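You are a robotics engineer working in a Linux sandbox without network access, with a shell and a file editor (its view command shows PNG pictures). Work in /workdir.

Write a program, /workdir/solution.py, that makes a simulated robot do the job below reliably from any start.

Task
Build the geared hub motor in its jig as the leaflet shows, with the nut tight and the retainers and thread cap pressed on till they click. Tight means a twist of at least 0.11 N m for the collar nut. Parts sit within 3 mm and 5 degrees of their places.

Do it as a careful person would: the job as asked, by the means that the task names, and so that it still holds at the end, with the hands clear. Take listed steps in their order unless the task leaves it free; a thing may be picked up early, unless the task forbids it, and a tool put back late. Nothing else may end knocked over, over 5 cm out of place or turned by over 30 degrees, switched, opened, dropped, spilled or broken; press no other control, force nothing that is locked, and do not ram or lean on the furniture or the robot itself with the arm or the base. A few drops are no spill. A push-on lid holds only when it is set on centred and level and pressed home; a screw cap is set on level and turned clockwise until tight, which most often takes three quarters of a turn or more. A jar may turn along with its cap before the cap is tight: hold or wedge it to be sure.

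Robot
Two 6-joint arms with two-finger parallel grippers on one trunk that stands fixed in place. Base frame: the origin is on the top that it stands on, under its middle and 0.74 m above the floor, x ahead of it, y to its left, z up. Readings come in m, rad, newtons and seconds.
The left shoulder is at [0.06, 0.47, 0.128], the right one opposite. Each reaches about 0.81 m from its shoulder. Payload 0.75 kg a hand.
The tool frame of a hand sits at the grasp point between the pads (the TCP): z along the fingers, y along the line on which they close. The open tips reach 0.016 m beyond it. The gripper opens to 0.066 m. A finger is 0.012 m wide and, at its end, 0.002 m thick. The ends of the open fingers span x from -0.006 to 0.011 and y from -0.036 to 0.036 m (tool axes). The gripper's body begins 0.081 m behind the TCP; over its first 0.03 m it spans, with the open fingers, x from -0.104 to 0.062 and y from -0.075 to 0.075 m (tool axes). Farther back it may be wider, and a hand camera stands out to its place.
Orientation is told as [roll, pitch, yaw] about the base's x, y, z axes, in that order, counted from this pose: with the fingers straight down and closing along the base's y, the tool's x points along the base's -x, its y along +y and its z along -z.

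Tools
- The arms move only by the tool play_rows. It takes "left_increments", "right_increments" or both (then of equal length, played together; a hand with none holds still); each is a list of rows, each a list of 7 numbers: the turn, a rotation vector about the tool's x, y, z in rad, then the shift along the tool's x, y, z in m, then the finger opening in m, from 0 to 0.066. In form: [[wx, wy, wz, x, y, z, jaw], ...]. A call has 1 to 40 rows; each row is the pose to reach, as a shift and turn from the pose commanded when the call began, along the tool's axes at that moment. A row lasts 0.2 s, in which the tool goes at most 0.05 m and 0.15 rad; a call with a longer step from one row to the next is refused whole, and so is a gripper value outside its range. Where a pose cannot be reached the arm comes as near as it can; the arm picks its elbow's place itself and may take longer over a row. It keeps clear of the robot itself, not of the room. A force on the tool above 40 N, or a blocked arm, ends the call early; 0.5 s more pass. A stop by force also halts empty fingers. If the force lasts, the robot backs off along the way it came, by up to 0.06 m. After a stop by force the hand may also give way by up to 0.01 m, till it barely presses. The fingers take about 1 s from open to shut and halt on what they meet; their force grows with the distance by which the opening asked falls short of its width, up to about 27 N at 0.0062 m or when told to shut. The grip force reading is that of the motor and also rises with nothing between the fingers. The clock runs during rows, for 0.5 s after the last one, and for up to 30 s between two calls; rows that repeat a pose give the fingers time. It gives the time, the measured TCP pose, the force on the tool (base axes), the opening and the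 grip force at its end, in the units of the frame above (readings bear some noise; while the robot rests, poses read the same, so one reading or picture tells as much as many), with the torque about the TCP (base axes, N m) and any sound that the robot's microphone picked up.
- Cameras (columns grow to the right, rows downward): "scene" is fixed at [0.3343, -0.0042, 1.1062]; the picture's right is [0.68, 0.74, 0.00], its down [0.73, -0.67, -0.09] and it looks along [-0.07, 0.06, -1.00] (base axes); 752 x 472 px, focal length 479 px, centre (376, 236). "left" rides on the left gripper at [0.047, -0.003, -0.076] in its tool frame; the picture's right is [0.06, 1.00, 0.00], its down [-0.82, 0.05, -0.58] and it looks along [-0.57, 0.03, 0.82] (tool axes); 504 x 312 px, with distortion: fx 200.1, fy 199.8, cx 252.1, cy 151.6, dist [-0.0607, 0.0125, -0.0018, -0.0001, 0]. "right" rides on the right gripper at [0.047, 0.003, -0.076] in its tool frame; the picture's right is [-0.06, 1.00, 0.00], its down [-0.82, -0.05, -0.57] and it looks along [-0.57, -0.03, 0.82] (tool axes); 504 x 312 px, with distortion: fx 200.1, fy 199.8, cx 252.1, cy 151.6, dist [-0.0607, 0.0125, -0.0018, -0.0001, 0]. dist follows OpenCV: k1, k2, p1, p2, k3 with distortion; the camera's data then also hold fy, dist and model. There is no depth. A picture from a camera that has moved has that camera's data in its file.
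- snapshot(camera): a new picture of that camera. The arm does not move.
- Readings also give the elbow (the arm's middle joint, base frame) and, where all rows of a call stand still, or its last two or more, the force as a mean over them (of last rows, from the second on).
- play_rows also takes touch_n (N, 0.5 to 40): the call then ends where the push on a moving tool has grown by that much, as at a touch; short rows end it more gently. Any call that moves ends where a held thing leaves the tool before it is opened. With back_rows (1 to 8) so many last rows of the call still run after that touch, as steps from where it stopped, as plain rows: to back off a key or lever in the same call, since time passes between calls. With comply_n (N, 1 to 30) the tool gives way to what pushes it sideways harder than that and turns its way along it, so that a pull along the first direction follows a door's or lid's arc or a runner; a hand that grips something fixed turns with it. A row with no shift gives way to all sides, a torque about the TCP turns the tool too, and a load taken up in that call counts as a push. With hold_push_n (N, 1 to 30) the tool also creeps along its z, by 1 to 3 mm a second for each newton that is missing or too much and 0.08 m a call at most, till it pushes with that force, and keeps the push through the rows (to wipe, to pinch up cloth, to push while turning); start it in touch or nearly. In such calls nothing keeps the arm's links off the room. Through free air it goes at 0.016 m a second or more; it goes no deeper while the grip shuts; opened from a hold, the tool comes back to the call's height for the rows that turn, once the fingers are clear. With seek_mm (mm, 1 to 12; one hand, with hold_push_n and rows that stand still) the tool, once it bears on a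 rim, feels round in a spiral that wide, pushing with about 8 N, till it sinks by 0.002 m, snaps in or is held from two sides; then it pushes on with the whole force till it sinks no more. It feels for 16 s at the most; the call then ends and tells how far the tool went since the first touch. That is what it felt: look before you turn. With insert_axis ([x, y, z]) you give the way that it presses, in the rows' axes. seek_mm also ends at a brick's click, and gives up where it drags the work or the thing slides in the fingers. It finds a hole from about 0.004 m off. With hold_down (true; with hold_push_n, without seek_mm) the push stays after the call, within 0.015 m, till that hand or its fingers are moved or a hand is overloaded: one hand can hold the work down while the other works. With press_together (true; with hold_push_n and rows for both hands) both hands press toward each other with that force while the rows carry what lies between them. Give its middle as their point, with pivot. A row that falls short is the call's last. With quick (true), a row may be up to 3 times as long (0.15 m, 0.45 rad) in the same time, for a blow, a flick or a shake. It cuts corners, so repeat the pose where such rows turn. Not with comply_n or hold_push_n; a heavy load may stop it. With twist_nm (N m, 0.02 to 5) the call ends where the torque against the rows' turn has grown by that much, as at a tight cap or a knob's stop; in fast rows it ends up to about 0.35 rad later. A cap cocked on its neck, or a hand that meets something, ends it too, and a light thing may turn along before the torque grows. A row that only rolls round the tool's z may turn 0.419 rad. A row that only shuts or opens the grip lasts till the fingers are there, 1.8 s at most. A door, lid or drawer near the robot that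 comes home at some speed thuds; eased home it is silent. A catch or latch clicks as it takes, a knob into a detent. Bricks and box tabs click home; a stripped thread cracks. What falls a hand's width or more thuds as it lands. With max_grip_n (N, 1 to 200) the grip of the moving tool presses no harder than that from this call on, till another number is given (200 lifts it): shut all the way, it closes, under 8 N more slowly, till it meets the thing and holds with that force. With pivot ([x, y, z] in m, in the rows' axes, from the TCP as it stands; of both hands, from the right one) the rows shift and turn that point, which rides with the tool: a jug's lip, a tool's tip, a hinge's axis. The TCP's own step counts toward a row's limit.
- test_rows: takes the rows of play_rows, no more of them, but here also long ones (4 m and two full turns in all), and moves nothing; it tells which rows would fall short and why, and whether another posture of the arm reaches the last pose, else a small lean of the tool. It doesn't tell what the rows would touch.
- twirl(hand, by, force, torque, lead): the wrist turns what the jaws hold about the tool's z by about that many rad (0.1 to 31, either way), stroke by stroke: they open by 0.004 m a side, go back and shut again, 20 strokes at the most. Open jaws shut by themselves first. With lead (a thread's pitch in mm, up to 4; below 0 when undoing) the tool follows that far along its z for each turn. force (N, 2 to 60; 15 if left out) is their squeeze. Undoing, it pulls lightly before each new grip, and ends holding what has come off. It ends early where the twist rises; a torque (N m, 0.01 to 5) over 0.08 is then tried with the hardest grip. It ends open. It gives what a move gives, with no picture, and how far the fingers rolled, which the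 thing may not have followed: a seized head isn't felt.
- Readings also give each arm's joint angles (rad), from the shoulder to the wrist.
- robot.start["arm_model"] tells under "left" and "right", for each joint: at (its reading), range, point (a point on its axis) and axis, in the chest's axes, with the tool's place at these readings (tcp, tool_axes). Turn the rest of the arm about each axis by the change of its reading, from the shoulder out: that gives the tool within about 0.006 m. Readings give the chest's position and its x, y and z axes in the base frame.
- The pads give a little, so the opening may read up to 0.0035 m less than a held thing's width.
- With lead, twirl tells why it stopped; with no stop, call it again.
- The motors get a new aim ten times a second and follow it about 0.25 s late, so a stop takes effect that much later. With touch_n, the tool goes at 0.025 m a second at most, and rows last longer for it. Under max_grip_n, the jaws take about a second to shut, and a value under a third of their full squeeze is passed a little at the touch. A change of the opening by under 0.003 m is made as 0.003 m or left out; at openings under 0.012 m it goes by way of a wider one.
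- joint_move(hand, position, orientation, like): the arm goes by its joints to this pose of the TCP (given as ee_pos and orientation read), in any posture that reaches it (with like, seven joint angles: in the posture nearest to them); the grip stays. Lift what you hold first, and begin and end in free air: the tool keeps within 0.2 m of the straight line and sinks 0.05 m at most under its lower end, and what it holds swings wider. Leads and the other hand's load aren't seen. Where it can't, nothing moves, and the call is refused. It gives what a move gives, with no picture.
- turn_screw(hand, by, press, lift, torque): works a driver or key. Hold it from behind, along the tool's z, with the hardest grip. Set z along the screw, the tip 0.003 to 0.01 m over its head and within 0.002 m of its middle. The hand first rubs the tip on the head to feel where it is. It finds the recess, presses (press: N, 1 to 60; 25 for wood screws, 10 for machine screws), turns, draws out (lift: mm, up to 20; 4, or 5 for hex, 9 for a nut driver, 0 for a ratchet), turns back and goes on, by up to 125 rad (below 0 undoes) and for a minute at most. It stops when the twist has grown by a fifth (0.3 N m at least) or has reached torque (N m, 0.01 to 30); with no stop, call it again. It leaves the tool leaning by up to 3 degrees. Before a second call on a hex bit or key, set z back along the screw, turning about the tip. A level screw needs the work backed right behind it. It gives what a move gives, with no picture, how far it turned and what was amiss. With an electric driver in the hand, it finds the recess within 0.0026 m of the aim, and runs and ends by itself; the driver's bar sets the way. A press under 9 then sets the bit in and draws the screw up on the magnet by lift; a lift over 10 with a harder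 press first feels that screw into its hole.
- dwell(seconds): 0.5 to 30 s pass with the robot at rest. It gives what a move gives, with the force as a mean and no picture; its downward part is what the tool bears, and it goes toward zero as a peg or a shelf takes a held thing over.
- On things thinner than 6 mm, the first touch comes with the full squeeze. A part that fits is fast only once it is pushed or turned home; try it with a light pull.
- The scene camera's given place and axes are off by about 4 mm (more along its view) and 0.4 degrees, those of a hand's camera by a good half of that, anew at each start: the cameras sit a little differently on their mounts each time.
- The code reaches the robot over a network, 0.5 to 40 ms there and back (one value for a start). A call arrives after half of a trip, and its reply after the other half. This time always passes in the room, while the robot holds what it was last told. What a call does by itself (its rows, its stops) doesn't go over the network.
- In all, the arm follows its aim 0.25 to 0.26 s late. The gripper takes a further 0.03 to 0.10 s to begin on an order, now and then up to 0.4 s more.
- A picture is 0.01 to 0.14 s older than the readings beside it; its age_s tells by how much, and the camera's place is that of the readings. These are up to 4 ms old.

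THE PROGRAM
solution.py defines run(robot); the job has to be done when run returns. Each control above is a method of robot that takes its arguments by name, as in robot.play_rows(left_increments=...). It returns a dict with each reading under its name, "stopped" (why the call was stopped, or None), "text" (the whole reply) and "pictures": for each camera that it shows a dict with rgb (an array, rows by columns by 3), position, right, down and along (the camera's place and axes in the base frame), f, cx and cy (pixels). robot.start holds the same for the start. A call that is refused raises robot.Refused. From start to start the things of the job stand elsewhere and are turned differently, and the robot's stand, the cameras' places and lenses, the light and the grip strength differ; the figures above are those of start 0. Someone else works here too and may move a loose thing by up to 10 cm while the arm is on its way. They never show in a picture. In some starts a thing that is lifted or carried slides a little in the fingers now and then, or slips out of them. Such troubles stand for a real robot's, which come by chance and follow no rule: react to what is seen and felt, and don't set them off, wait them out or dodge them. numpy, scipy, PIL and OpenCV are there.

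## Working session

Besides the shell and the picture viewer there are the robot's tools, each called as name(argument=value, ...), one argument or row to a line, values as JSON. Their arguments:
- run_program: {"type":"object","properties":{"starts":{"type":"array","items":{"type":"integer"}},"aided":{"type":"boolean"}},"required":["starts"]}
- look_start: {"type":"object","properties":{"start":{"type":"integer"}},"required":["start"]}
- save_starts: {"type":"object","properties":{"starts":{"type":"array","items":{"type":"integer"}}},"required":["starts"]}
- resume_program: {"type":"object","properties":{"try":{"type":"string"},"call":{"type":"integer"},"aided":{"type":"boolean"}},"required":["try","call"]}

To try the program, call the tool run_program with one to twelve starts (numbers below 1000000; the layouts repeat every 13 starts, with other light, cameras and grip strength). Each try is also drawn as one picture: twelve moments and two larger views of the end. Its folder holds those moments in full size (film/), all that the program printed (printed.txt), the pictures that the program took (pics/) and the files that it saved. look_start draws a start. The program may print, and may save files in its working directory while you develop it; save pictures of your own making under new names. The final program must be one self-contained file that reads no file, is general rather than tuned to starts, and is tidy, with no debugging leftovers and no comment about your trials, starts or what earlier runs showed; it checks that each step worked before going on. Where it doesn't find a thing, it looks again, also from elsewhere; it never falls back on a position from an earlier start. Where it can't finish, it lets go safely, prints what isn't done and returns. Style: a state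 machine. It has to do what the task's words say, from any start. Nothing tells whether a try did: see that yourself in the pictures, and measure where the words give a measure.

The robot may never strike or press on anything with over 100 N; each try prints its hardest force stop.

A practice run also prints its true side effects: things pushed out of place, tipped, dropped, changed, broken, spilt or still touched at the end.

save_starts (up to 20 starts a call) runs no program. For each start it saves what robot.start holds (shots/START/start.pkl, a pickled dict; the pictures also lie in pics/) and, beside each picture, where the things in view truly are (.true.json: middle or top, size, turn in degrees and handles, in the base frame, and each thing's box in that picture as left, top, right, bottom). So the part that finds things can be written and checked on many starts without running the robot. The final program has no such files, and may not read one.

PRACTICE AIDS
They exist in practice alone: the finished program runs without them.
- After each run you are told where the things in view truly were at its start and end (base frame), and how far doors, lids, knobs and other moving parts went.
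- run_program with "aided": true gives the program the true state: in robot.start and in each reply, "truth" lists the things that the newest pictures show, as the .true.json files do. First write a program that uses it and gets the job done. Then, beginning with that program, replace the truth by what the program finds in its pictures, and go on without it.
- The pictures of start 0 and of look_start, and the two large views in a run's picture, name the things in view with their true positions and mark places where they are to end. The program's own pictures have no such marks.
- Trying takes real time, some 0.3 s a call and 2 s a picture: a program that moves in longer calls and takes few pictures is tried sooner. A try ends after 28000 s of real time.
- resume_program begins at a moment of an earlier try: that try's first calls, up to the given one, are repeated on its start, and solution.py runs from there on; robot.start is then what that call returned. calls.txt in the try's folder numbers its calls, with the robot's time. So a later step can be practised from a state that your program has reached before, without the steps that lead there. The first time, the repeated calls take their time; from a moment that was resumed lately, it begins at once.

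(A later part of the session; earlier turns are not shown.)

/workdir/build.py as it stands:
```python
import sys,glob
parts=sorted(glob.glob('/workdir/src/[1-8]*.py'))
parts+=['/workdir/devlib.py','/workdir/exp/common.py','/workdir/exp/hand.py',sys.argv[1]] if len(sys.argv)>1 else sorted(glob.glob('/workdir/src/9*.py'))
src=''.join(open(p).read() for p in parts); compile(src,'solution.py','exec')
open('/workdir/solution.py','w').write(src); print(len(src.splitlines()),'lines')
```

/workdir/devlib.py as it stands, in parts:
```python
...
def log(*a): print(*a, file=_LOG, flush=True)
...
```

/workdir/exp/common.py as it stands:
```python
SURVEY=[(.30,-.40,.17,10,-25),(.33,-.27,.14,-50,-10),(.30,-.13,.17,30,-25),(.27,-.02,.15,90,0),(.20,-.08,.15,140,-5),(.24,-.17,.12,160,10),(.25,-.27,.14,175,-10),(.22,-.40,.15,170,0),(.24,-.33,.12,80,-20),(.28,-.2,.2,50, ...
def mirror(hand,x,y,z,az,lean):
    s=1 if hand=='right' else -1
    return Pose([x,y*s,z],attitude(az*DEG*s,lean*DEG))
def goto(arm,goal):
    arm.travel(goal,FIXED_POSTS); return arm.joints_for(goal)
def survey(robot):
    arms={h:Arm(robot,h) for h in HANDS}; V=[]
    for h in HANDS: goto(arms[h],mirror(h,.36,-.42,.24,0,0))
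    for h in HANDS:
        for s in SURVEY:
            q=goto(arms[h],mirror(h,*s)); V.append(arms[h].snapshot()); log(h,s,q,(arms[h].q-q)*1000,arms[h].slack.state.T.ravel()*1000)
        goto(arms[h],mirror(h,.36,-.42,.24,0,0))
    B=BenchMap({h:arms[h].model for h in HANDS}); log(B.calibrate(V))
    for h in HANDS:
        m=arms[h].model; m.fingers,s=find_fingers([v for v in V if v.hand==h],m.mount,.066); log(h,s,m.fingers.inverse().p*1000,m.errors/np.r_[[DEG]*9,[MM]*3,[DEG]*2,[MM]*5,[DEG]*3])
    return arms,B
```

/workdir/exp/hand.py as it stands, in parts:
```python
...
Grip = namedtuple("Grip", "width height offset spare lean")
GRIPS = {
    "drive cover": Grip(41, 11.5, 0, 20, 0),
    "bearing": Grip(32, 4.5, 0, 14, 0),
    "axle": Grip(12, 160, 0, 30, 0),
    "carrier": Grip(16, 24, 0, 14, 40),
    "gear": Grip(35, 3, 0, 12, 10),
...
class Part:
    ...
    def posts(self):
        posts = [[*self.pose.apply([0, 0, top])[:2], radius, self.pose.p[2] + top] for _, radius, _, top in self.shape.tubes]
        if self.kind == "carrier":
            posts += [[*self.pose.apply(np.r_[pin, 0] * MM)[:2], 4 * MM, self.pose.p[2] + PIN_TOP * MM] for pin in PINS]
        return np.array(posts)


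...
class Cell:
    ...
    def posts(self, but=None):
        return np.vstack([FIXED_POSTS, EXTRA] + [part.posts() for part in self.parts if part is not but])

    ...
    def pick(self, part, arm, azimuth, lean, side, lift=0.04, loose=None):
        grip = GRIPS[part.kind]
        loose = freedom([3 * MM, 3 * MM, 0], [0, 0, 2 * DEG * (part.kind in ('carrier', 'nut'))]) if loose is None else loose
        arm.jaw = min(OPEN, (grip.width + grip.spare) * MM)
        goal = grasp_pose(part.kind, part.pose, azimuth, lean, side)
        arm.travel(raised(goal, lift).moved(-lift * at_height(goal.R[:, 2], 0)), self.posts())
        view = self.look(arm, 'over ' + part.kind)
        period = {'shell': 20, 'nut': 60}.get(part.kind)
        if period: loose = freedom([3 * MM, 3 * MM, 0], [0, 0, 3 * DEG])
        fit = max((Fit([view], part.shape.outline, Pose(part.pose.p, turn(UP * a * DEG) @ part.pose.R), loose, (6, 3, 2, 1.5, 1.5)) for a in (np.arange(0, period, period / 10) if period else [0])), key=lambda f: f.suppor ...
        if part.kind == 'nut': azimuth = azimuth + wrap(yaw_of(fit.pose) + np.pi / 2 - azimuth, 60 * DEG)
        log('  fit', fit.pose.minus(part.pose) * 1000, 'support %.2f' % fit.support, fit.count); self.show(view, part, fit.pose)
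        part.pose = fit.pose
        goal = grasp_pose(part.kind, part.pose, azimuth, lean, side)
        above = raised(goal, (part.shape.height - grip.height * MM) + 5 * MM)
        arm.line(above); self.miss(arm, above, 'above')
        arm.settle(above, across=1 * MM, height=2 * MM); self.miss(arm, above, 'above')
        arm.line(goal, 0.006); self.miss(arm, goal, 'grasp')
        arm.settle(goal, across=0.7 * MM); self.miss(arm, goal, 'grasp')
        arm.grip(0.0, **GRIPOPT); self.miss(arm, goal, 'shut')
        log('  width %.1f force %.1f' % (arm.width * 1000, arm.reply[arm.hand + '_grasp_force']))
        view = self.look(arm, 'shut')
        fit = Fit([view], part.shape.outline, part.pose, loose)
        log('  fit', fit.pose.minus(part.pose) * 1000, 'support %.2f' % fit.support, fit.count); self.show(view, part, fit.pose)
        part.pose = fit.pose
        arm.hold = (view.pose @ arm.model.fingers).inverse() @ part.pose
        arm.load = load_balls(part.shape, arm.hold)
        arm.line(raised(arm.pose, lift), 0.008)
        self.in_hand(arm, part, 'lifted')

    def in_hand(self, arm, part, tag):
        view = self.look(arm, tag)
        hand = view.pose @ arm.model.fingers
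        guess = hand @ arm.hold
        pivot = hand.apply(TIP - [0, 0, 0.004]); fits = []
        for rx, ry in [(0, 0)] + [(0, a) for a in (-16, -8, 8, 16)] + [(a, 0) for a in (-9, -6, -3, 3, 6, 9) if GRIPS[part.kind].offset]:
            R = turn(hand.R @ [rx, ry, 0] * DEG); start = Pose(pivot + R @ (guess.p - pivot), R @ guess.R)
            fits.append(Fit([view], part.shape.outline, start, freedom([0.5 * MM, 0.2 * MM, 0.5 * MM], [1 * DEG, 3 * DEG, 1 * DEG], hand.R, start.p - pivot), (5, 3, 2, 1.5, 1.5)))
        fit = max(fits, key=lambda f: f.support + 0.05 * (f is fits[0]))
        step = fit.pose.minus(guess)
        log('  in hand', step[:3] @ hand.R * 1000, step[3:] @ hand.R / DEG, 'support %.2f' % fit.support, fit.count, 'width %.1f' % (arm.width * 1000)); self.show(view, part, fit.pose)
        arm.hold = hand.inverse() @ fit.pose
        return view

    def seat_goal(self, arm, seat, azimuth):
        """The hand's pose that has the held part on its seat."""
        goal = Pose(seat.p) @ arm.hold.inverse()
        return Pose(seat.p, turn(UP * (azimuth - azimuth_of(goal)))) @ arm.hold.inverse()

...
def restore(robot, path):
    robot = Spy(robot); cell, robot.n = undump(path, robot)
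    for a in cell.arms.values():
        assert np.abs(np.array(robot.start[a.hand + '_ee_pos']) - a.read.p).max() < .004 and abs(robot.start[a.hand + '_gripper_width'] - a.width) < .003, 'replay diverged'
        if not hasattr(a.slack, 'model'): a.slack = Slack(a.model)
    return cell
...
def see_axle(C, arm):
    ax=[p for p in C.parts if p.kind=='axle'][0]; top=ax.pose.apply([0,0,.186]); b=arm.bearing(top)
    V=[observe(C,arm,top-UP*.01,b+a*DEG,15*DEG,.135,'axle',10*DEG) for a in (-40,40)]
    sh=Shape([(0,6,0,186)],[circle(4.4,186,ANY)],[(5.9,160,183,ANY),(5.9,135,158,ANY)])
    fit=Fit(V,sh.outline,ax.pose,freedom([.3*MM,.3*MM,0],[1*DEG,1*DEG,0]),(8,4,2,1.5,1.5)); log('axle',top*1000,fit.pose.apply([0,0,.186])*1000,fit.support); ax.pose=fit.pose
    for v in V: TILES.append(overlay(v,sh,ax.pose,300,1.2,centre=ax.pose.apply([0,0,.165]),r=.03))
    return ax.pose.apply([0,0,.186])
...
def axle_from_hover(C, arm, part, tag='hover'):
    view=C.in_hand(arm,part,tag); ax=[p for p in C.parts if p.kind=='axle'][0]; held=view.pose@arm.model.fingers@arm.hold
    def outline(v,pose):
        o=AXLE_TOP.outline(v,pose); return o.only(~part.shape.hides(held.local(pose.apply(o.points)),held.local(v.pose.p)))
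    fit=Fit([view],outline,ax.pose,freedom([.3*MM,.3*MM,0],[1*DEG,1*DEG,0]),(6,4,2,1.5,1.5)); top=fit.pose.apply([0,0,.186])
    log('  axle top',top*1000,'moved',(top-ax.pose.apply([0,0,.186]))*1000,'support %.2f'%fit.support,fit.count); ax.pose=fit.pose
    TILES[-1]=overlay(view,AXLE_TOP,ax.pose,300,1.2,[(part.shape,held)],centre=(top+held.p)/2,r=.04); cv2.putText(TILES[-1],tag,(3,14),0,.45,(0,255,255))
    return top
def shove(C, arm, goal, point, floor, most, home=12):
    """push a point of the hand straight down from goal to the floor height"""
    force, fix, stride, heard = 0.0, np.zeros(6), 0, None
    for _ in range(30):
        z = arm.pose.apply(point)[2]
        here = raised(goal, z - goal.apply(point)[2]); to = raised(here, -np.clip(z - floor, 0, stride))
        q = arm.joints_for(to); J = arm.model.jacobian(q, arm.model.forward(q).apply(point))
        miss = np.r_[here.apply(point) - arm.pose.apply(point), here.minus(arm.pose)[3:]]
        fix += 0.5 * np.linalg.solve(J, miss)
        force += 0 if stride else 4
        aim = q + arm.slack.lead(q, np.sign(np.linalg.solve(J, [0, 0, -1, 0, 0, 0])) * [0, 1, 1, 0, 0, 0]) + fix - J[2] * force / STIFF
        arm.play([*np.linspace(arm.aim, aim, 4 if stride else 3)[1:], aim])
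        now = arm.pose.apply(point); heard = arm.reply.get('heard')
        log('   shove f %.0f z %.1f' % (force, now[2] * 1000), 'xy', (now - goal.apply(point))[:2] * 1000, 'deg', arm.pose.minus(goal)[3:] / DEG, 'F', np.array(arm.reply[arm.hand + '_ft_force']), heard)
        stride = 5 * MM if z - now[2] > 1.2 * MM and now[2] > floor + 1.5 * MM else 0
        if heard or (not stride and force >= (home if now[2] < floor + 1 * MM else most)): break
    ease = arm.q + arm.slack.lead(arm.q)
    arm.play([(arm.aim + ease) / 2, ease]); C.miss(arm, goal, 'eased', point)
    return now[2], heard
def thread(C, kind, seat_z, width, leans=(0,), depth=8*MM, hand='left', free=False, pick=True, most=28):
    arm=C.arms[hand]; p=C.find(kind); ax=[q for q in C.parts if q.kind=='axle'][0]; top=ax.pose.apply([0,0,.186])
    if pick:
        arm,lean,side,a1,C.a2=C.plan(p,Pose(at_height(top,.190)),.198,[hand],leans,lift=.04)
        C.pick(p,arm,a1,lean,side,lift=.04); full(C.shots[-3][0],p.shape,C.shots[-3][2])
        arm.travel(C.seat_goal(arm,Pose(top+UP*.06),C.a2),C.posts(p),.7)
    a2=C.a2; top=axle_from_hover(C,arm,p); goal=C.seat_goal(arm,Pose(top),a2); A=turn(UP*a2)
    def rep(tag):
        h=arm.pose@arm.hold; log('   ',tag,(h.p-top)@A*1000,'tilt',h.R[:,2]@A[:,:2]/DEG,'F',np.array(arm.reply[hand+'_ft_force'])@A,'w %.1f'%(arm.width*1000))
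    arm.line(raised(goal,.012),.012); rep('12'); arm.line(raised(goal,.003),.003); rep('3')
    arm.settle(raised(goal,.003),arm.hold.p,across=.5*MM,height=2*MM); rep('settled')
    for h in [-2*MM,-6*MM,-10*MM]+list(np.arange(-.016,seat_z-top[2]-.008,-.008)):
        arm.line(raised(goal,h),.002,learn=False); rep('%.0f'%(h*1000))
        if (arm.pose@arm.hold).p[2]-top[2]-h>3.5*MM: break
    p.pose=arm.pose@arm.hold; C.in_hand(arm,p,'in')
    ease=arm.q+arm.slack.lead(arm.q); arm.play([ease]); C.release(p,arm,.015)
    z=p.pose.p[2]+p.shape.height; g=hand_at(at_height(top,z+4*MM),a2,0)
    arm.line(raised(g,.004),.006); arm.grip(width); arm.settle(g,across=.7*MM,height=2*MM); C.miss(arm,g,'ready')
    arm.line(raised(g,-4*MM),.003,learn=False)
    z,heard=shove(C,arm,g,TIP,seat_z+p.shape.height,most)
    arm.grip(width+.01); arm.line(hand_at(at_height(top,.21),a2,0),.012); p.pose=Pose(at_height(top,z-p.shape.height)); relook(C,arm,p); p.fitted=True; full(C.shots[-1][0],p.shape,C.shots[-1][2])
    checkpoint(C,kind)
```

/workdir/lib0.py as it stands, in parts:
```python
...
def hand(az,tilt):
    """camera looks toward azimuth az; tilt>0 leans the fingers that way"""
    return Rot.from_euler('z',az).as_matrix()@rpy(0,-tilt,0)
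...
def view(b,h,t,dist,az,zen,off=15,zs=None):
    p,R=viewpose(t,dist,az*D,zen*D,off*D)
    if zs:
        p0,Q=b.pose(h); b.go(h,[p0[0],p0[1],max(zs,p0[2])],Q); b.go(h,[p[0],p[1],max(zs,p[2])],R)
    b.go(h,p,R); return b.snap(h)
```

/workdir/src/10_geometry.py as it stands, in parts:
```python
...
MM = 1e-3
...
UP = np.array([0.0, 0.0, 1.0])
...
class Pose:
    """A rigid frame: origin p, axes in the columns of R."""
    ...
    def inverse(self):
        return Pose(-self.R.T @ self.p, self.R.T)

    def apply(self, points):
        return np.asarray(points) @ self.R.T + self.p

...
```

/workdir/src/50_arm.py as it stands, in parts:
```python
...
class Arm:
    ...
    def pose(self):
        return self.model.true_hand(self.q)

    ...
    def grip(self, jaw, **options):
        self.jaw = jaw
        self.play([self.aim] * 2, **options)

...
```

```bash
cd /workdir; grep -v "look " runs/031_start0/log.txt | cut -c1-140 | head -120
```

```text
  in hand [ 0.09  0.   -0.12] [-0.16  0.14 -0.  ] support 0.79 123 width 30.8
  axle top [168.79  39.22 198.  ] moved [ 0.05  0.18 -0.  ] support 0.61 79
    12 [ 0.76 -1.86 10.83] tilt [ 0.17 -0.4 ] F [ 3.41 -5.4   1.4 ] w 30.8
    3 [ 0.11 -0.86  2.36] tilt [-0.01 -0.  ] F [ 2.64 -5.61  1.2 ] w 30.8
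    settled [-0.13  0.14  1.31] tilt [0.22 0.02] F [ 1.04 -2.72  0.6 ] w 30.8
    -2 [-0.21  0.37 -1.83] tilt [-0.   -0.11] F [ 3.18 -5.67  2.  ] w 30.8
    -6 [-0.33  0.07 -2.76] tilt [-0.07  0.12] F [ 1.64 -3.81  5.9 ] w 30.8
    -10 [-0.29 -0.6  -6.13] tilt [-0.31  0.39] F [ 1.68 -2.03 12.7 ] w 30.8
  in hand [-0.09  0.   -0.07] [-0.03 -0.44  0.  ] support 0.85 123 width 30.8
  lies at [168.06  38.99 192.06] tilt [-0.88  0.76] support 0.76 144
  at ready miss [ 0.49 -0.17 -1.5 ] deg [ 0.05  0.05 -0.06] call 523 F [ 0.6 -1.  -0.3]
   shove f 4 z 202.3 xy [-1.03  2.55] deg [0.47 0.06 0.07] F [ 0.   1.  -1.1] None
   shove f 8 z 202.2 xy [-1.    2.32] deg [ 0.33 -0.02  0.12] F [ 0.4 -1.   2.3] None
   shove f 12 z 202.0 xy [-0.91  1.88] deg [0.16 0.02 0.01] F [-0.3  3.   5.5] None
   shove f 16 z 201.9 xy [-0.61  1.78] deg [0.16 0.02 0.01] F [-1.4  2.5 12.2] None
   shove f 20 z 200.8 xy [-0.63  1.19] deg [0.19 0.13 0.01] F [-0.6  2.1 15.9] None
   shove f 24 z 193.8 xy [-0.73  1.03] deg [ 0.92  0.26 -0.03] F [ 0.  -0.2 16.9] None
   shove f 24 z 182.6 xy [-0.59  0.9 ] deg [0.92 0.26 0.01] F [ 0.6  1.7 17.1] None
   shove f 24 z 159.6 xy [-0.54  0.89] deg [1.79 0.46 0.01] F [-0.8  3.3 18.1] None
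   shove f 24 z 149.7 xy [-1.34 -0.78] deg [-0.25  0.   -0.19] F [-2.   4.  38.6] None
  at eased miss [ -0.85  -0.27 -55.86] deg [-0.2  -0.01 -0.07] call 534 F [ 0.2  1.8 -1.1]
  lies at [168.81  38.04 138.78] tilt [-0.48  0.17] support 0.80 144
checkpoint bearing call 537
plan seal left lean 0 side 1 take 315 put 285 merits 1.06 2.49 0.2 s
  fit [-2.17 -0.46  0.    0.    0.    0.  ] support 0.70 98
  at above miss [ 0.49 -0.21 -0.45] deg [-0.1   0.11  0.1 ] call 540 F [0.8 0.4 2.4]
  at above miss [ 0.49 -0.21 -0.45] deg [-0.1   0.11  0.1 ] call 540 F [0.8 0.4 2.4]
  at grasp miss [ 0.32  0.37 -0.65] deg [0.19 0.   0.2 ] call 541 F [ 1.5 -0.5  2.3]
  at grasp miss [ 0.32  0.37 -0.65] deg [0.19 0.   0.2 ] call 541 F [ 1.5 -0.5  2.3]
  at shut miss [-0.37 -0.52 -0.95] deg [ 0.09  0.08 -0.37] call 542 F [ 0.2 -0.9  8. ]
  width 31.9 force 25.8
  fit [ 0.57 -0.09  0.    0.    0.    0.  ] support 0.32 76
  in hand [-0.01  0.05  0.13] [-0.13  0.51 -0.  ] support 0.28 76 width 31.7
  in hand [-0.69  0.1   0.1 ] [  0.04 -16.34  -0.07] support 0.32 64 width 31.7
  axle top [165.29  44.79 197.9 ] moved [-3.5   5.57 -0.1 ] support 0.52 76
    12 [ 0.04 -0.02 12.84] tilt [-0.07 -0.06] F [-6.39 -0.67 -3.3 ] w 31.7
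    3 [ 0.14 -0.03  3.28] tilt [-0.24  0.1 ] F [ 8.9 -0.   4.6] w 31.7
    settled [ 0.14 -0.03  3.28] tilt [-0.24  0.1 ] F [ 8.9 -0.   4.6] w 31.7
    -2 [-0.21 -0.03  3.13] tilt [-0.53  0.09] F [ 7.34 -0.41  8.6 ] w 31.7
  in hand [-0.06  0.01  0.15] [0.01 0.34 0.01] support 0.35 65 width 31.7
  lies at [165.49  45.18 201.35] tilt [-0.05  0.61] support 0.12 80
  at ready miss [-0.07  0.06  1.62] deg [0.6 0.2 0. ] call 558 F [ 1.3 -1.1  0.3]
   shove f 4 z 203.2 xy [0.95 1.13] deg [0.54 0.19 0.04] F [ 1.5 -5.2  1.6] None
   shove f 4 z 192.8 xy [1.16 1.79] deg [0.92 0.31 0.01] F [ 1.5 -6.7  1.2] None
   shove f 4 z 180.7 xy [-0.08  0.1 ] deg [ 0.25 -0.03  0.06] F [ 2.8 -5.9  1.4] None
   shove f 4 z 168.3 xy [-0.31  0.36] deg [ 0.14 -0.06  0.1 ] F [-0.8 -0.3  0.7] None
   shove f 4 z 157.9 xy [-0.45  0.23] deg [ 0.15 -0.06  0.13] F [-0.1  0.5  0.5] None
   shove f 8 z 149.9 xy [-0.84  1.14] deg [ 0.37 -0.    0.21] F [-0.5  1.5  5.1] None
   shove f 12 z 149.8 xy [-0.79  0.71] deg [-0.49 -0.14  0.1 ] F [-1.4  2.3 21.5] None
  at eased miss [ -0.61   0.77 -64.51] deg [-0.64 -0.06  0.04] call 567 F [-1.8  2.5  0.7]
  lies at [166.11  42.   136.9 ] tilt [ 0.26 -1.03] support 0.26 100
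checkpoint seal call 570
plan spacer left lean 0 side 1 take 300 put 285 merits 1.42 2.49 0.2 s
  fit [-0.71 -0.74  0.    0.    0.    0.  ] support 0.88 86
  at above miss [ 0.47  0.64 -0.3 ] deg [-0.04  0.03  0.47] call 573 F [-0.6 -0.5  1.8]
  at above miss [ 0.47  0.64 -0.3 ] deg [-0.04  0.03  0.47] call 573 F [-0.6 -0.5  1.8]
  at grasp miss [-0.5   0.58 -0.51] deg [ 0.09 -0.07  0.17] call 574 F [-0.1 -0.7  2. ]
  at grasp miss [ 0.25 -1.03 -0.27] deg [-0.31 -0.18  0.11] call 580 F [-0.1 -0.3  1.5]
  at shut miss [ 0.14 -1.45 -0.27] deg [-0.34 -0.13  0.11] call 581 F [ 1.  -0.5  1.4]
  width 18.7 force 27.4
  fit [-0.46 -0.44  0.    0.    0.    0.  ] support 0.66 51
  in hand [-0.36 -0.01 -0.25] [ 0.11 -2.13  0.  ] support 0.77 50 width 18.7
  in hand [0.17 0.06 0.1 ] [0.04 0.56 0.03] support 0.76 49 width 18.7
  axle top [165.87  42.04 197.97] moved [ 0.58 -2.75  0.07] support 0.51 81
    12 [ 0.46  0.08 10.73] tilt [0.47 0.02] F [5.82 0.1  0.9 ] w 18.7
    3 [ 0.56 -0.09  1.23] tilt [0.07 0.01] F [ 6.63 -0.74  2.1 ] w 18.7
    settled [-0.42  0.22  2.57] tilt [0.24 0.01] F [ 1.63  0.29 -1.7 ] w 18.7
    -2 [-0.37  0.92  0.95] tilt [-0.45 -0.06] F [3.7  0.67 3.6 ] w 18.7
    -6 [ 0.56  1.2  -3.49] tilt [-0.62 -0.01] F [ 1.78  0.46 10.9 ] w 18.7
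    -10 [ 1.26  1.46 -6.21] tilt [-0.73 -0.01] F [ 3.17  1.01 11.5 ] w 18.7
  in hand [0.76 0.06 0.78] [ 0.03 -3.91  0.03] support 0.49 51 width 18.7
  lies at [166.24  40.3  191.76] tilt [-0.28  0.66] support 0.02 86
  at ready miss [ 0.15  0.46 -0.5 ] deg [ 0.02  0.13 -0.2 ] call 608 F [-0.1 -0.3 -1.7]
   shove f 4 z 202.2 xy [0.03 0.91] deg [ 0.37 -0.06 -0.18] F [ 1.4 -5.2  1.3] None
   shove f 4 z 194.5 xy [-0.14  1.95] deg [ 0.68 -0.09 -0.15] F [ 1.5 -4.6  1.6] None
   shove f 4 z 186.5 xy [0.18 0.39] deg [ 0.3  -0.02 -0.02] F [ 1.8 -5.4  0.4] None
   shove f 4 z 179.1 xy [ 0.19 -0.5 ] deg [0.16 0.05 0.  ] F [ 0.4 -4.6  1.5] None
   shove f 4 z 168.3 xy [0.13 0.1 ] deg [0.27 0.09 0.03] F [ 1.  -1.2  2.3] None
   shove f 8 z 157.3 xy [-0.26  1.39] deg [ 0.71  0.22 -0.05] F [ 1.2 -0.4  1.1] None
   shove f 12 z 149.6 xy [-0.2   2.07] deg [ 0.43  0.13 -0.03] F [-0.4  1.5 16.8] None
  at eased miss [ -0.07   2.09 -60.07] deg [ 0.47  0.02 -0.02] call 617 F [ 0.7 -0.5  3.8]
  lies at [166.38  42.08 139.38] tilt [ 0.32 -0.53] support 0.17 86
checkpoint spacer call 620
```

View /workdir/runs/031_start0/tiles.png

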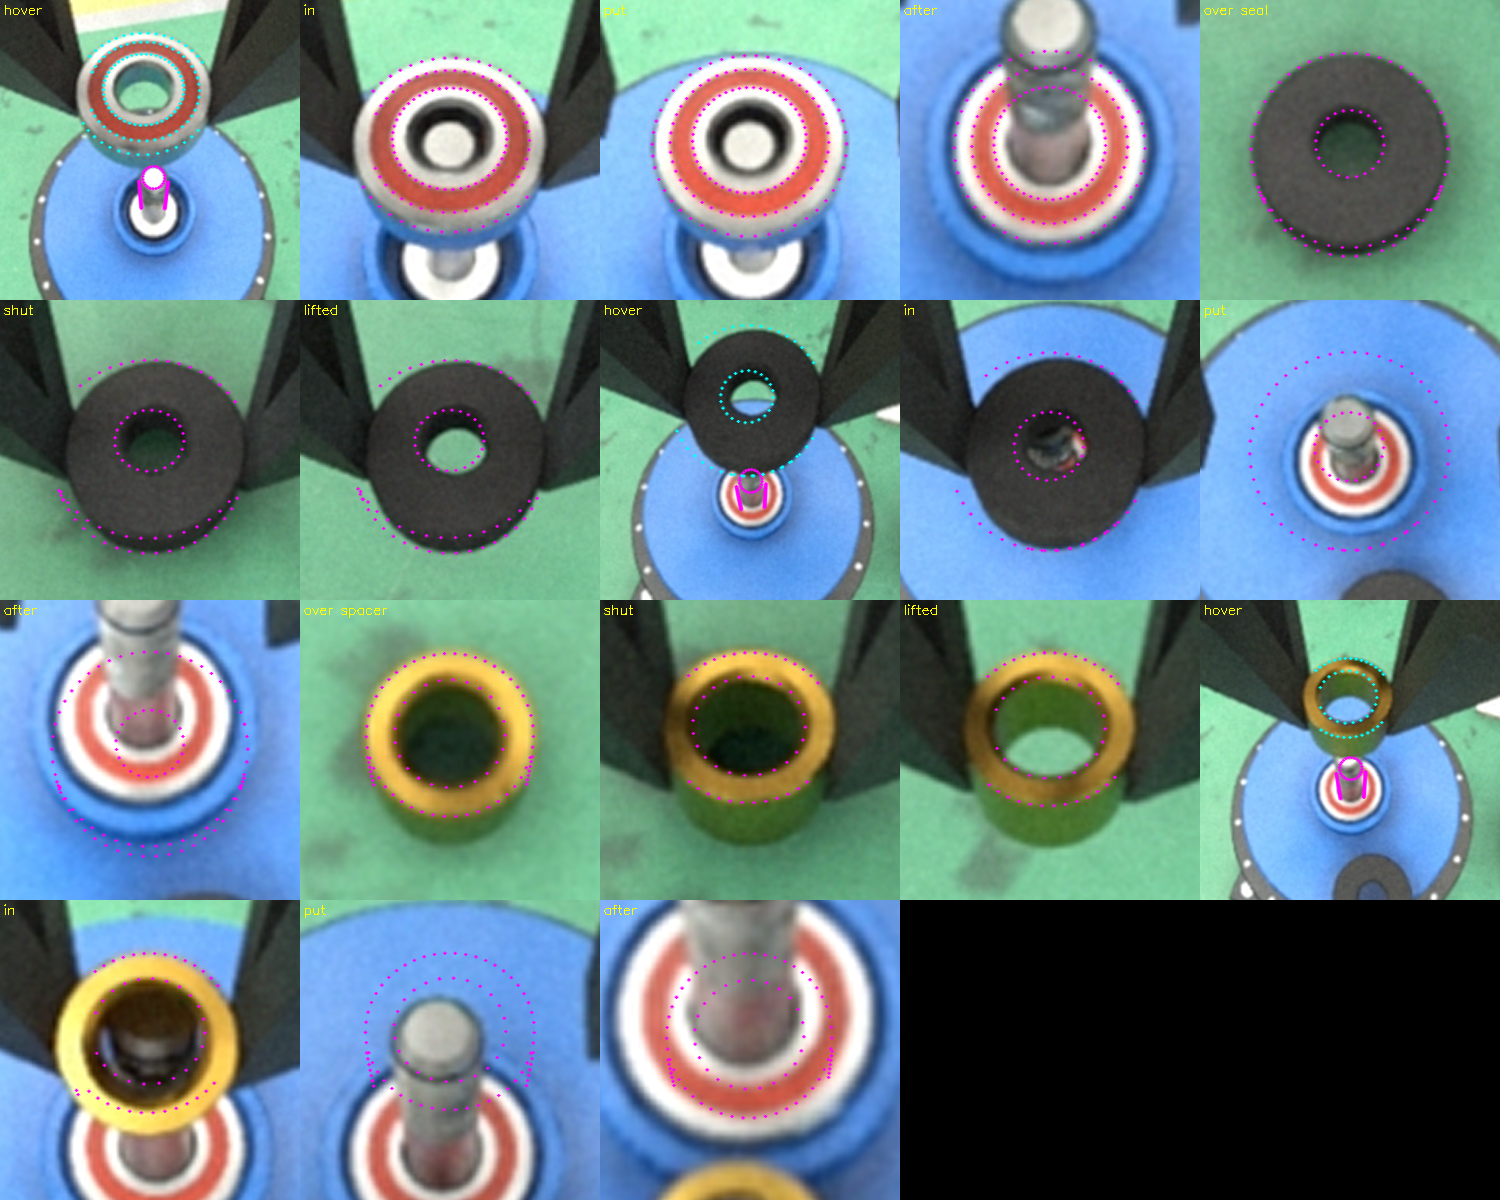

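```bash
cd /workdir
python - <<'E'
s=open('exp/hand.py').read()
s=s.replace("""        stride = 5 * MM if z - now[2] > 1.2 * MM and now[2] > floor + 1.5 * MM else 0
        if heard or (not stride and force >= (home if now[2] < floor + 1 * MM else most)): break""",
"""        force = max(0, force - 700 * max(z - now[2] - stride, 0))
        stride = 5 * MM if z - now[2] > 1.2 * MM and now[2] > floor + 1.5 * MM else 0
        if heard or (not stride and max(force - 6, arm.reply[arm.hand + '_ft_force'][2]) >= (home if now[2] < floor + 1 * MM else most)): break""")
s=s.replace("top=ax.pose.apply([0,0,.186])\n    if pick:","top=see_axle(C,arm) if pick else ax.pose.apply([0,0,.186])\n    if pick:")
s=s.replace("C.seat_goal(arm,Pose(top+UP*.06),C.a2),C.posts(p),.7)","C.seat_goal(arm,Pose(top+UP*.02),C.a2),C.posts(p),.7)")
s=s.replace("a2=C.a2; top=axle_from_hover(C,arm,p); goal","a2=C.a2; C.in_hand(arm,p,'hover'); goal")
s=s.replace("        arm.hold = (view.pose @ arm.model.fingers).inverse() @ part.pose\n","        arm.hold = (view.pose @ arm.model.fingers).inverse() @ part.pose\n        log('  hold', arm.hold.p * 1000)\n        if not grip.offset: arm.hold.p[1] = 0\n")
s=s.replace("for rx, ry in [(0, 0)] + [(0, a) for a in (-16, -8, 8, 16)]","for rx, ry in [(0, 0)] + [(0, a) for a in (-16, -8, 8, 16) if part.kind != 'seal']")
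open('exp/hand.py','w').write(s)
E
cat > exp/e20.py <<'E'
@guarded
def run(robot,box):
    C=restore(robot,'/workdir/runs/031_start0/ck_bearing.pkl'); box.append(C); arm=C.arms['left']
    GRIPS['seal']=Grip(36,1.5,0,14,0); GRIPS['spacer']=Grip(20,2,0,14,0)
    GRIPOPT['max_grip_n']=9
    thread(C,'seal',.1494,.019,leans=(0,-15,15))
    GRIPOPT['max_grip_n']=200
    thread(C,'spacer',.158,.015,leans=(0,-15,15),most=12)
    thread(C,'washer',.172,.019,leans=(0,-15,15),most=12)
E
python build.py exp/e20.py
```

```text
1414 lines
```

resume_program(
  try="031_start0",
  call=537,
)

```text
start 0: the program ran to its end; ended at 934 s after 153 calls; force stops 0; side effects: none; picture: runs/032_start0/film.png
truly, at the start (base frame, m): drive cover middle [0.31, -0.119, 0.009], turned 90.0 degrees; sealed bearing middle [0.157, -0.111, 0.005], turned 121.0 degrees; long axle middle [0.065, -0.235, 0.101], turned 90.0 degrees; planet carrier middle [0.295, -0.278, 0.019], turned 61.0 degrees; planet gear middle [0.158, -0.186, 0.006], turned 77.0 degrees; planet gear middle [0.198, -0.254, 0.006], turned 71.0 degrees; planet gear middle [0.101, -0.345, 0.006], turned 58.0 degrees; rotor bell middle [0.065, -0.15, 0.034], turned 90.0 degrees; small stator middle [0.3, 0.19, 0.019], turned 85.0 degrees; hub shell middle [0.013, 0.153, 0.046], turned 70.0 degrees; top cover middle [0.309, 0.307, 0.008], turned 93.0 degrees; sealed bearing middle [0.178, 0.17, 0.005], turned 122.0 degrees; dust seal middle [0.206, 0.344, 0.005], turned 107.0 degrees; brass spacer middle [0.208, 0.233, 0.007], turned 60.0 degrees; thick washer middle [0.2, 0.425, 0.016], turned 90.0 degrees; gear retainer middle [0.272, 0.124, 0.005], turned 80.0 degrees
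truly, at the end (base frame, m): long axle middle [0.17, 0.04, 0.105], turned 89.0 degrees; hub shell middle [0.17, 0.04, 0.091], turned 69.0 degrees; top cover middle [0.17, 0.04, 0.141], turned 48.0 degrees; dust seal middle [0.17, 0.04, 0.154], turned 77.0 degrees; thick washer middle [0.17, 0.04, 0.174], turned 29.0 degrees; collar nut middle [0.136, 0.363, 0.007], turned 84.0 degrees; thread cap middle [0.233, 0.479, 0.007], turned 112.0 degrees; leaflet middle [-0.194, 0.021, 0.133], turned 90.0 degrees
checkpoint seal call 594
checkpoint spacer call 643
checkpoint washer call 690
calls 690
```

```bash
cd /workdir; grep -v "look " runs/032_start0/log.txt | cut -c1-130 | head -130
```

```text
axle [168.79  39.22 198.  ] [168.85  38.51 198.  ] 0.6181727527941346
plan seal left lean 0 side 1 take 315 put 285 merits 1.06 2.49 0.2 s
  fit [-2.31 -0.42  0.    0.    0.    0.  ] support 0.74 98
  at above miss [-0.86  1.43 -3.03] deg [0.28 0.69 0.17] call 544 F [0.6 0.5 1.7]
  at above miss [ 0.52 -0.09 -0.22] deg [0.06 0.11 0.22] call 547 F [1.2 0.  1.4]
  at grasp miss [-1.71  0.97 -1.05] deg [ 0.4   0.58 -0.2 ] call 548 F [-0.9  0.1  6.2]
  at grasp miss [-0.8   0.46 -1.03] deg [0.01 0.17 0.15] call 554 F [-0.4  0.8 -0.6]
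  at shut miss [-0.83  0.48 -1.01] deg [0.09 0.25 0.15] call 555 F [-0.6  0.5 -0.5]
  width 34.4 force 8.0
  fit [0.39 0.14 0.   0.   0.   0.  ] support 0.39 78
  hold [ 3.47  0.72 16.34]
  in hand [-0.34 -0.11  0.74] [ 0.28 -0.21  0.04] support 0.50 75 width 34.2
  in hand [-0.27 -0.01  0.49] [ 0.24 -0.33 -0.01] support 0.56 76 width 34.2
    12 [-0.19 -0.82 11.09] tilt [0.38 0.14] F [-0.63 -0.04  0.8 ] w 34.2
    3 [ 0.76 -0.06 -0.04] tilt [0.39 0.02] F [ 6.47 -0.59  2.  ] w 34.2
    settled [0.13 0.34 2.64] tilt [ 0.1  -0.04] F [ 1.    0.25 -1.4 ] w 34.2
    -2 [ 0.04 -0.89 -2.92] tilt [-0.18 -0.16] F [ 7.31 -0.92  2.  ] w 34.2
    -6 [ 0.59 -1.1  -3.87] tilt [-0.52 -0.18] F [ 3.   -0.39 10.6 ] w 34.4
    -10 [ 1.04 -0.88 -4.81] tilt [-0.81 -0.18] F [ 0.32  0.02 12.4 ] w 35.3
  in hand [-0.05  0.22 -0.76] [-0.5  -1.48 -0.12] support 0.67 80 width 35.3
  lies at [168.21  38.25 194.51] tilt [-1.31  0.27] support 0.74 99
  at ready miss [-0.27 -0.09 -0.2 ] deg [-0.06  0.01  0.2 ] call 575 F [ 0.1 -0.3  2.8]
   shove f 4 z 204.9 xy [-0.03  0.18] deg [-0.23 -0.03 -0.19] F [ 0.7 -5.1  1.9] None
   shove f 8 z 205.0 xy [-0.03  1.23] deg [-0.03 -0.09 -0.07] F [ 0.7 -4.2  5.1] None
   shove f 12 z 204.9 xy [-0.14  1.76] deg [ 0.08 -0.06 -0.07] F [ 1.2 -2.8  6.5] None
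   shove f 16 z 204.8 xy [-0.04  1.76] deg [ 0.08 -0.06 -0.07] F [ 1.5 -4.3 16.3] None
   shove f 20 z 201.0 xy [0.05 1.8 ] deg [ 0.88  0.06 -0.07] F [-0.2  0.  14.4] None
   shove f 17 z 197.6 xy [0.2  0.74] deg [ 0.55 -0.03 -0.06] F [ 0.3 -0.6 16.5] None
   shove f 17 z 192.1 xy [0.32 0.34] deg [ 0.08 -0.06 -0.04] F [ 1.2 -1.5 17.2] None
   shove f 17 z 186.7 xy [0.02 0.24] deg [-0.07  0.02 -0.02] F [ 0.9 -3.1 17.2] None
   shove f 17 z 182.0 xy [-0.06  0.17] deg [-0.07  0.02 -0.  ] F [ 0.5 -1.7 17.8] None
   shove f 17 z 171.0 xy [ 0.16 -0.17] deg [0.67 0.35 0.59] F [-0.3  3.  18.7] None
   shove f 12 z 161.8 xy [ 0.69 -0.4 ] deg [0.32 0.13 0.33] F [-0.2  0.  18. ] None
   shove f 9 z 160.1 xy [ 0.45 -0.8 ] deg [-0.12  0.    0.12] F [-0.2  3.3 19.3] None
   shove f 9 z 159.8 xy [ 0.52 -0.87] deg [-0.41 -0.21  0.07] F [ 0.   0.8 19.6] None
   shove f 13 z 158.7 xy [ 0.6  -0.78] deg [-0.45 -0.09 -0.16] F [ 0.2  2.  19.1] None
  at eased miss [  0.73  -0.56 -48.76] deg [-0.42 -0.21 -0.04] call 591 F [0.  0.8 2.7]
  lies at [168.48  38.68 149.18] tilt [-1.35  3.5 ] support 0.60 89
checkpoint seal call 594
axle [168.85  38.51 198.  ] [168.55  38.83 198.  ] 0.5209734307395087
plan spacer left lean 0 side 1 take 300 put 285 merits 1.42 2.49 0.2 s
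  fit [-0.49 -0.87  0.    0.    0.    0.  ] support 0.87 86
  at above miss [0.28 0.85 0.5 ] deg [-0.19 -0.04  0.08] call 601 F [-0.7 -0.9  1.8]
  at above miss [0.28 0.85 0.5 ] deg [-0.19 -0.04  0.08] call 601 F [-0.7 -0.9  1.8]
  at grasp miss [ 0.7   0.03 -0.79] deg [0.08 0.07 0.12] call 602 F [ 0.1 -0.2  1.7]
  at grasp miss [ 0.11 -0.14 -0.77] deg [ 0.17  0.14 -0.11] call 606 F [-0.5  0.6 -2.1]
  at shut miss [ 0.43  0.77 -0.84] deg [ 0.49  0.06 -0.16] call 607 F [-0.3  0.4  0.1]
  width 18.7 force 27.2
  fit [0.47 0.62 0.   0.   0.   0.  ] support 0.53 51
  hold [ 4.17 -0.03 17.15]
  in hand [-0.42 -0.02 -0.33] [ 0.02 -2.23  0.  ] support 0.76 52 width 18.7
  in hand [0.14 0.04 0.13] [ 0.06  0.7  -0.01] support 0.87 52 width 18.7
    12 [-0.62 -0.04  9.92] tilt [ 0.51 -0.01] F [6.02 0.04 1.3 ] w 18.7
    3 [0.71 0.11 0.94] tilt [ 0.1  -0.01] F [ 5.8 -0.   2. ] w 18.7
    settled [-1.01 -0.4   4.2 ] tilt [0.39 0.22] F [-1.25  0.75 -1.1 ] w 18.7
    -2 [ 0.35  0.03 -2.07] tilt [ 0.11 -0.13] F [ 6.18 -0.1   1.6 ] w 18.7
    -6 [ 0.16 -0.18 -6.54] tilt [-0.29 -0.14] F [ 6.11 -0.39  1.6 ] w 18.7
    -10 [ -0.18  -0.43 -11.92] tilt [-0.12 -0.02] F [1.32 0.68 1.9 ] w 18.7
    -16 [ -0.11   0.07 -17.72] tilt [-0.01 -0.02] F [ 0.75 -0.3   2.7 ] w 18.7
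    -24 [  0.27  -0.   -22.03] tilt [-0.06 -0.02] F [2.87 0.27 1.2 ] w 18.7
    -32 [  0.37   0.13 -31.77] tilt [-0.18 -0.03] F [-0.88 -0.18  2.7 ] w 18.7
    -40 [  0.72  -0.01 -39.21] tilt [-0.29 -0.03] F [-1.1  -0.64  3.1 ] w 18.7
  in hand [-0.16 -0.09 -0.16] [-0.42 -1.61 -0.  ] support 0.40 52 width 18.7
  lies at [168.33  39.   159.75] tilt [-0.38  1.35] support 0.52 86
  at ready miss [ 0.67 -0.19  0.03] deg [0.   0.15 0.06] call 636 F [ 0.3 -0.8  0.2]
   shove f 4 z 172.7 xy [-0.97  0.46] deg [0.04 0.04 0.08] F [ 1.  -2.1 10.8] None
   shove f 8 z 172.6 xy [-0.95  0.53] deg [-0.07  0.01 -0.09] F [ 0.5 -2.3 15.9] None
  at eased miss [-0.94  0.7  -5.02] deg [-0.18 -0.02 -0.09] call 640 F [ 0.4 -2.7  3. ]
  lies at [168.06  39.84 161.72] tilt [-0.33  0.82] support 0.60 86
checkpoint spacer call 643
axle [168.55  38.83 198.  ] [168.41  39.07 198.  ] 0.48214285714285715
plan washer left lean -15 side 1 take 345 put 285 merits 2.49 2.49 0.1 s
  fit [-2.27 -0.19  0.    0.    0.    0.  ] support 0.96 72
  at above miss [-1.74  0.48 -2.15] deg [0.27 0.66 0.06] call 650 F [-0.5 -0.6  1.3]
  at above miss [-0.62  0.02 -0.96] deg [0.37 0.58 0.09] call 653 F [-0.4 -0.3  2.2]
  at grasp miss [-0.85  0.27 -0.14] deg [ 0.15  0.27 -0.18] call 654 F [ 0.8 -0.8  1.6]
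  at grasp miss [ 0.08 -0.15 -0.37] deg [-0.11  0.16  0.05] call 655 F [ 0.4  0.8 -0.7]
  at shut miss [ 0.63 -0.05 -0.42] deg [-0.17 -0.07  0.05] call 656 F [ 0.1 -1.2  0.8]
  width 28.4 force 27.3
  fit [ 0.17 -0.08  0.    0.    0.    0.  ] support 0.75 57
  hold [ 5.01  0.07 15.68]
  in hand [-0.05 -0.04  0.01] [-0.1   1.33 -0.05] support 0.55 57 width 28.4
  in hand [ 0.24  0.06 -0.23] [-0.04 -1.63  0.03] support 0.89 58 width 28.4
    12 [-0.04 -0.07 14.36] tilt [-0.63 -0.07] F [-2.69  0.41  0.4 ] w 28.4
    3 [-0.55  0.   -1.02] tilt [ 0.51 -0.02] F [ 7.44 -0.44  2.8 ] w 28.4
    settled [-0.3  -0.05  1.93] tilt [ 0.28 -0.03] F [-0.88 -0.18 -2.2 ] w 28.4
    -2 [-0.08  0.11 -4.9 ] tilt [ 0.22 -0.03] F [ 8.64 -0.97  1.9 ] w 28.4
    -6 [ 0.39 -0.01 -9.01] tilt [ 0.22 -0.03] F [ 8.18 -1.16  1.9 ] w 28.4
    -10 [  0.76  -0.11 -12.12] tilt [ 0.22 -0.02] F [ 8.41 -0.7   3.  ] w 28.4
    -16 [  0.06   0.11 -19.05] tilt [0.62 0.06] F [ 8.09 -0.72  2.1 ] w 28.4
    -24 [  0.54   0.28 -24.81] tilt [0.39 0.11] F [6.67 0.18 2.9 ] w 28.4
    -32 [  0.45   0.34 -25.42] tilt [-0.59  0.08] F [7.23 0.34 8.6 ] w 28.4
  in hand [ 0.18 -0.01 -0.1 ] [-0.01  0.12 -0.01] support 0.81 59 width 28.4
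  lies at [168.24  39.37 173.03] tilt [ 0.29 -0.14] support 0.88 72
  at ready miss [-0.44  0.49  1.63] deg [-0.03 -0.11  0.  ] call 683 F [ 1.1 -1.6  0. ]
   shove f 4 z 176.8 xy [-0.67  0.51] deg [-0.1   0.11  0.02] F [ 0.4 -0.2 10.6] None
   shove f 8 z 176.8 xy [-0.84  0.72] deg [-0.06  0.   -0.1 ] F [-0.3  1.  13.9] None
  at eased miss [-0.66  0.58 -4.29] deg [-0.21  0.08 -0.04] call 687 F [ 0.5 -1.9  5. ]
  lies at [168.18  39.58 173.54] tilt [0.23 0.19] support 0.87 72
checkpoint washer call 690
```

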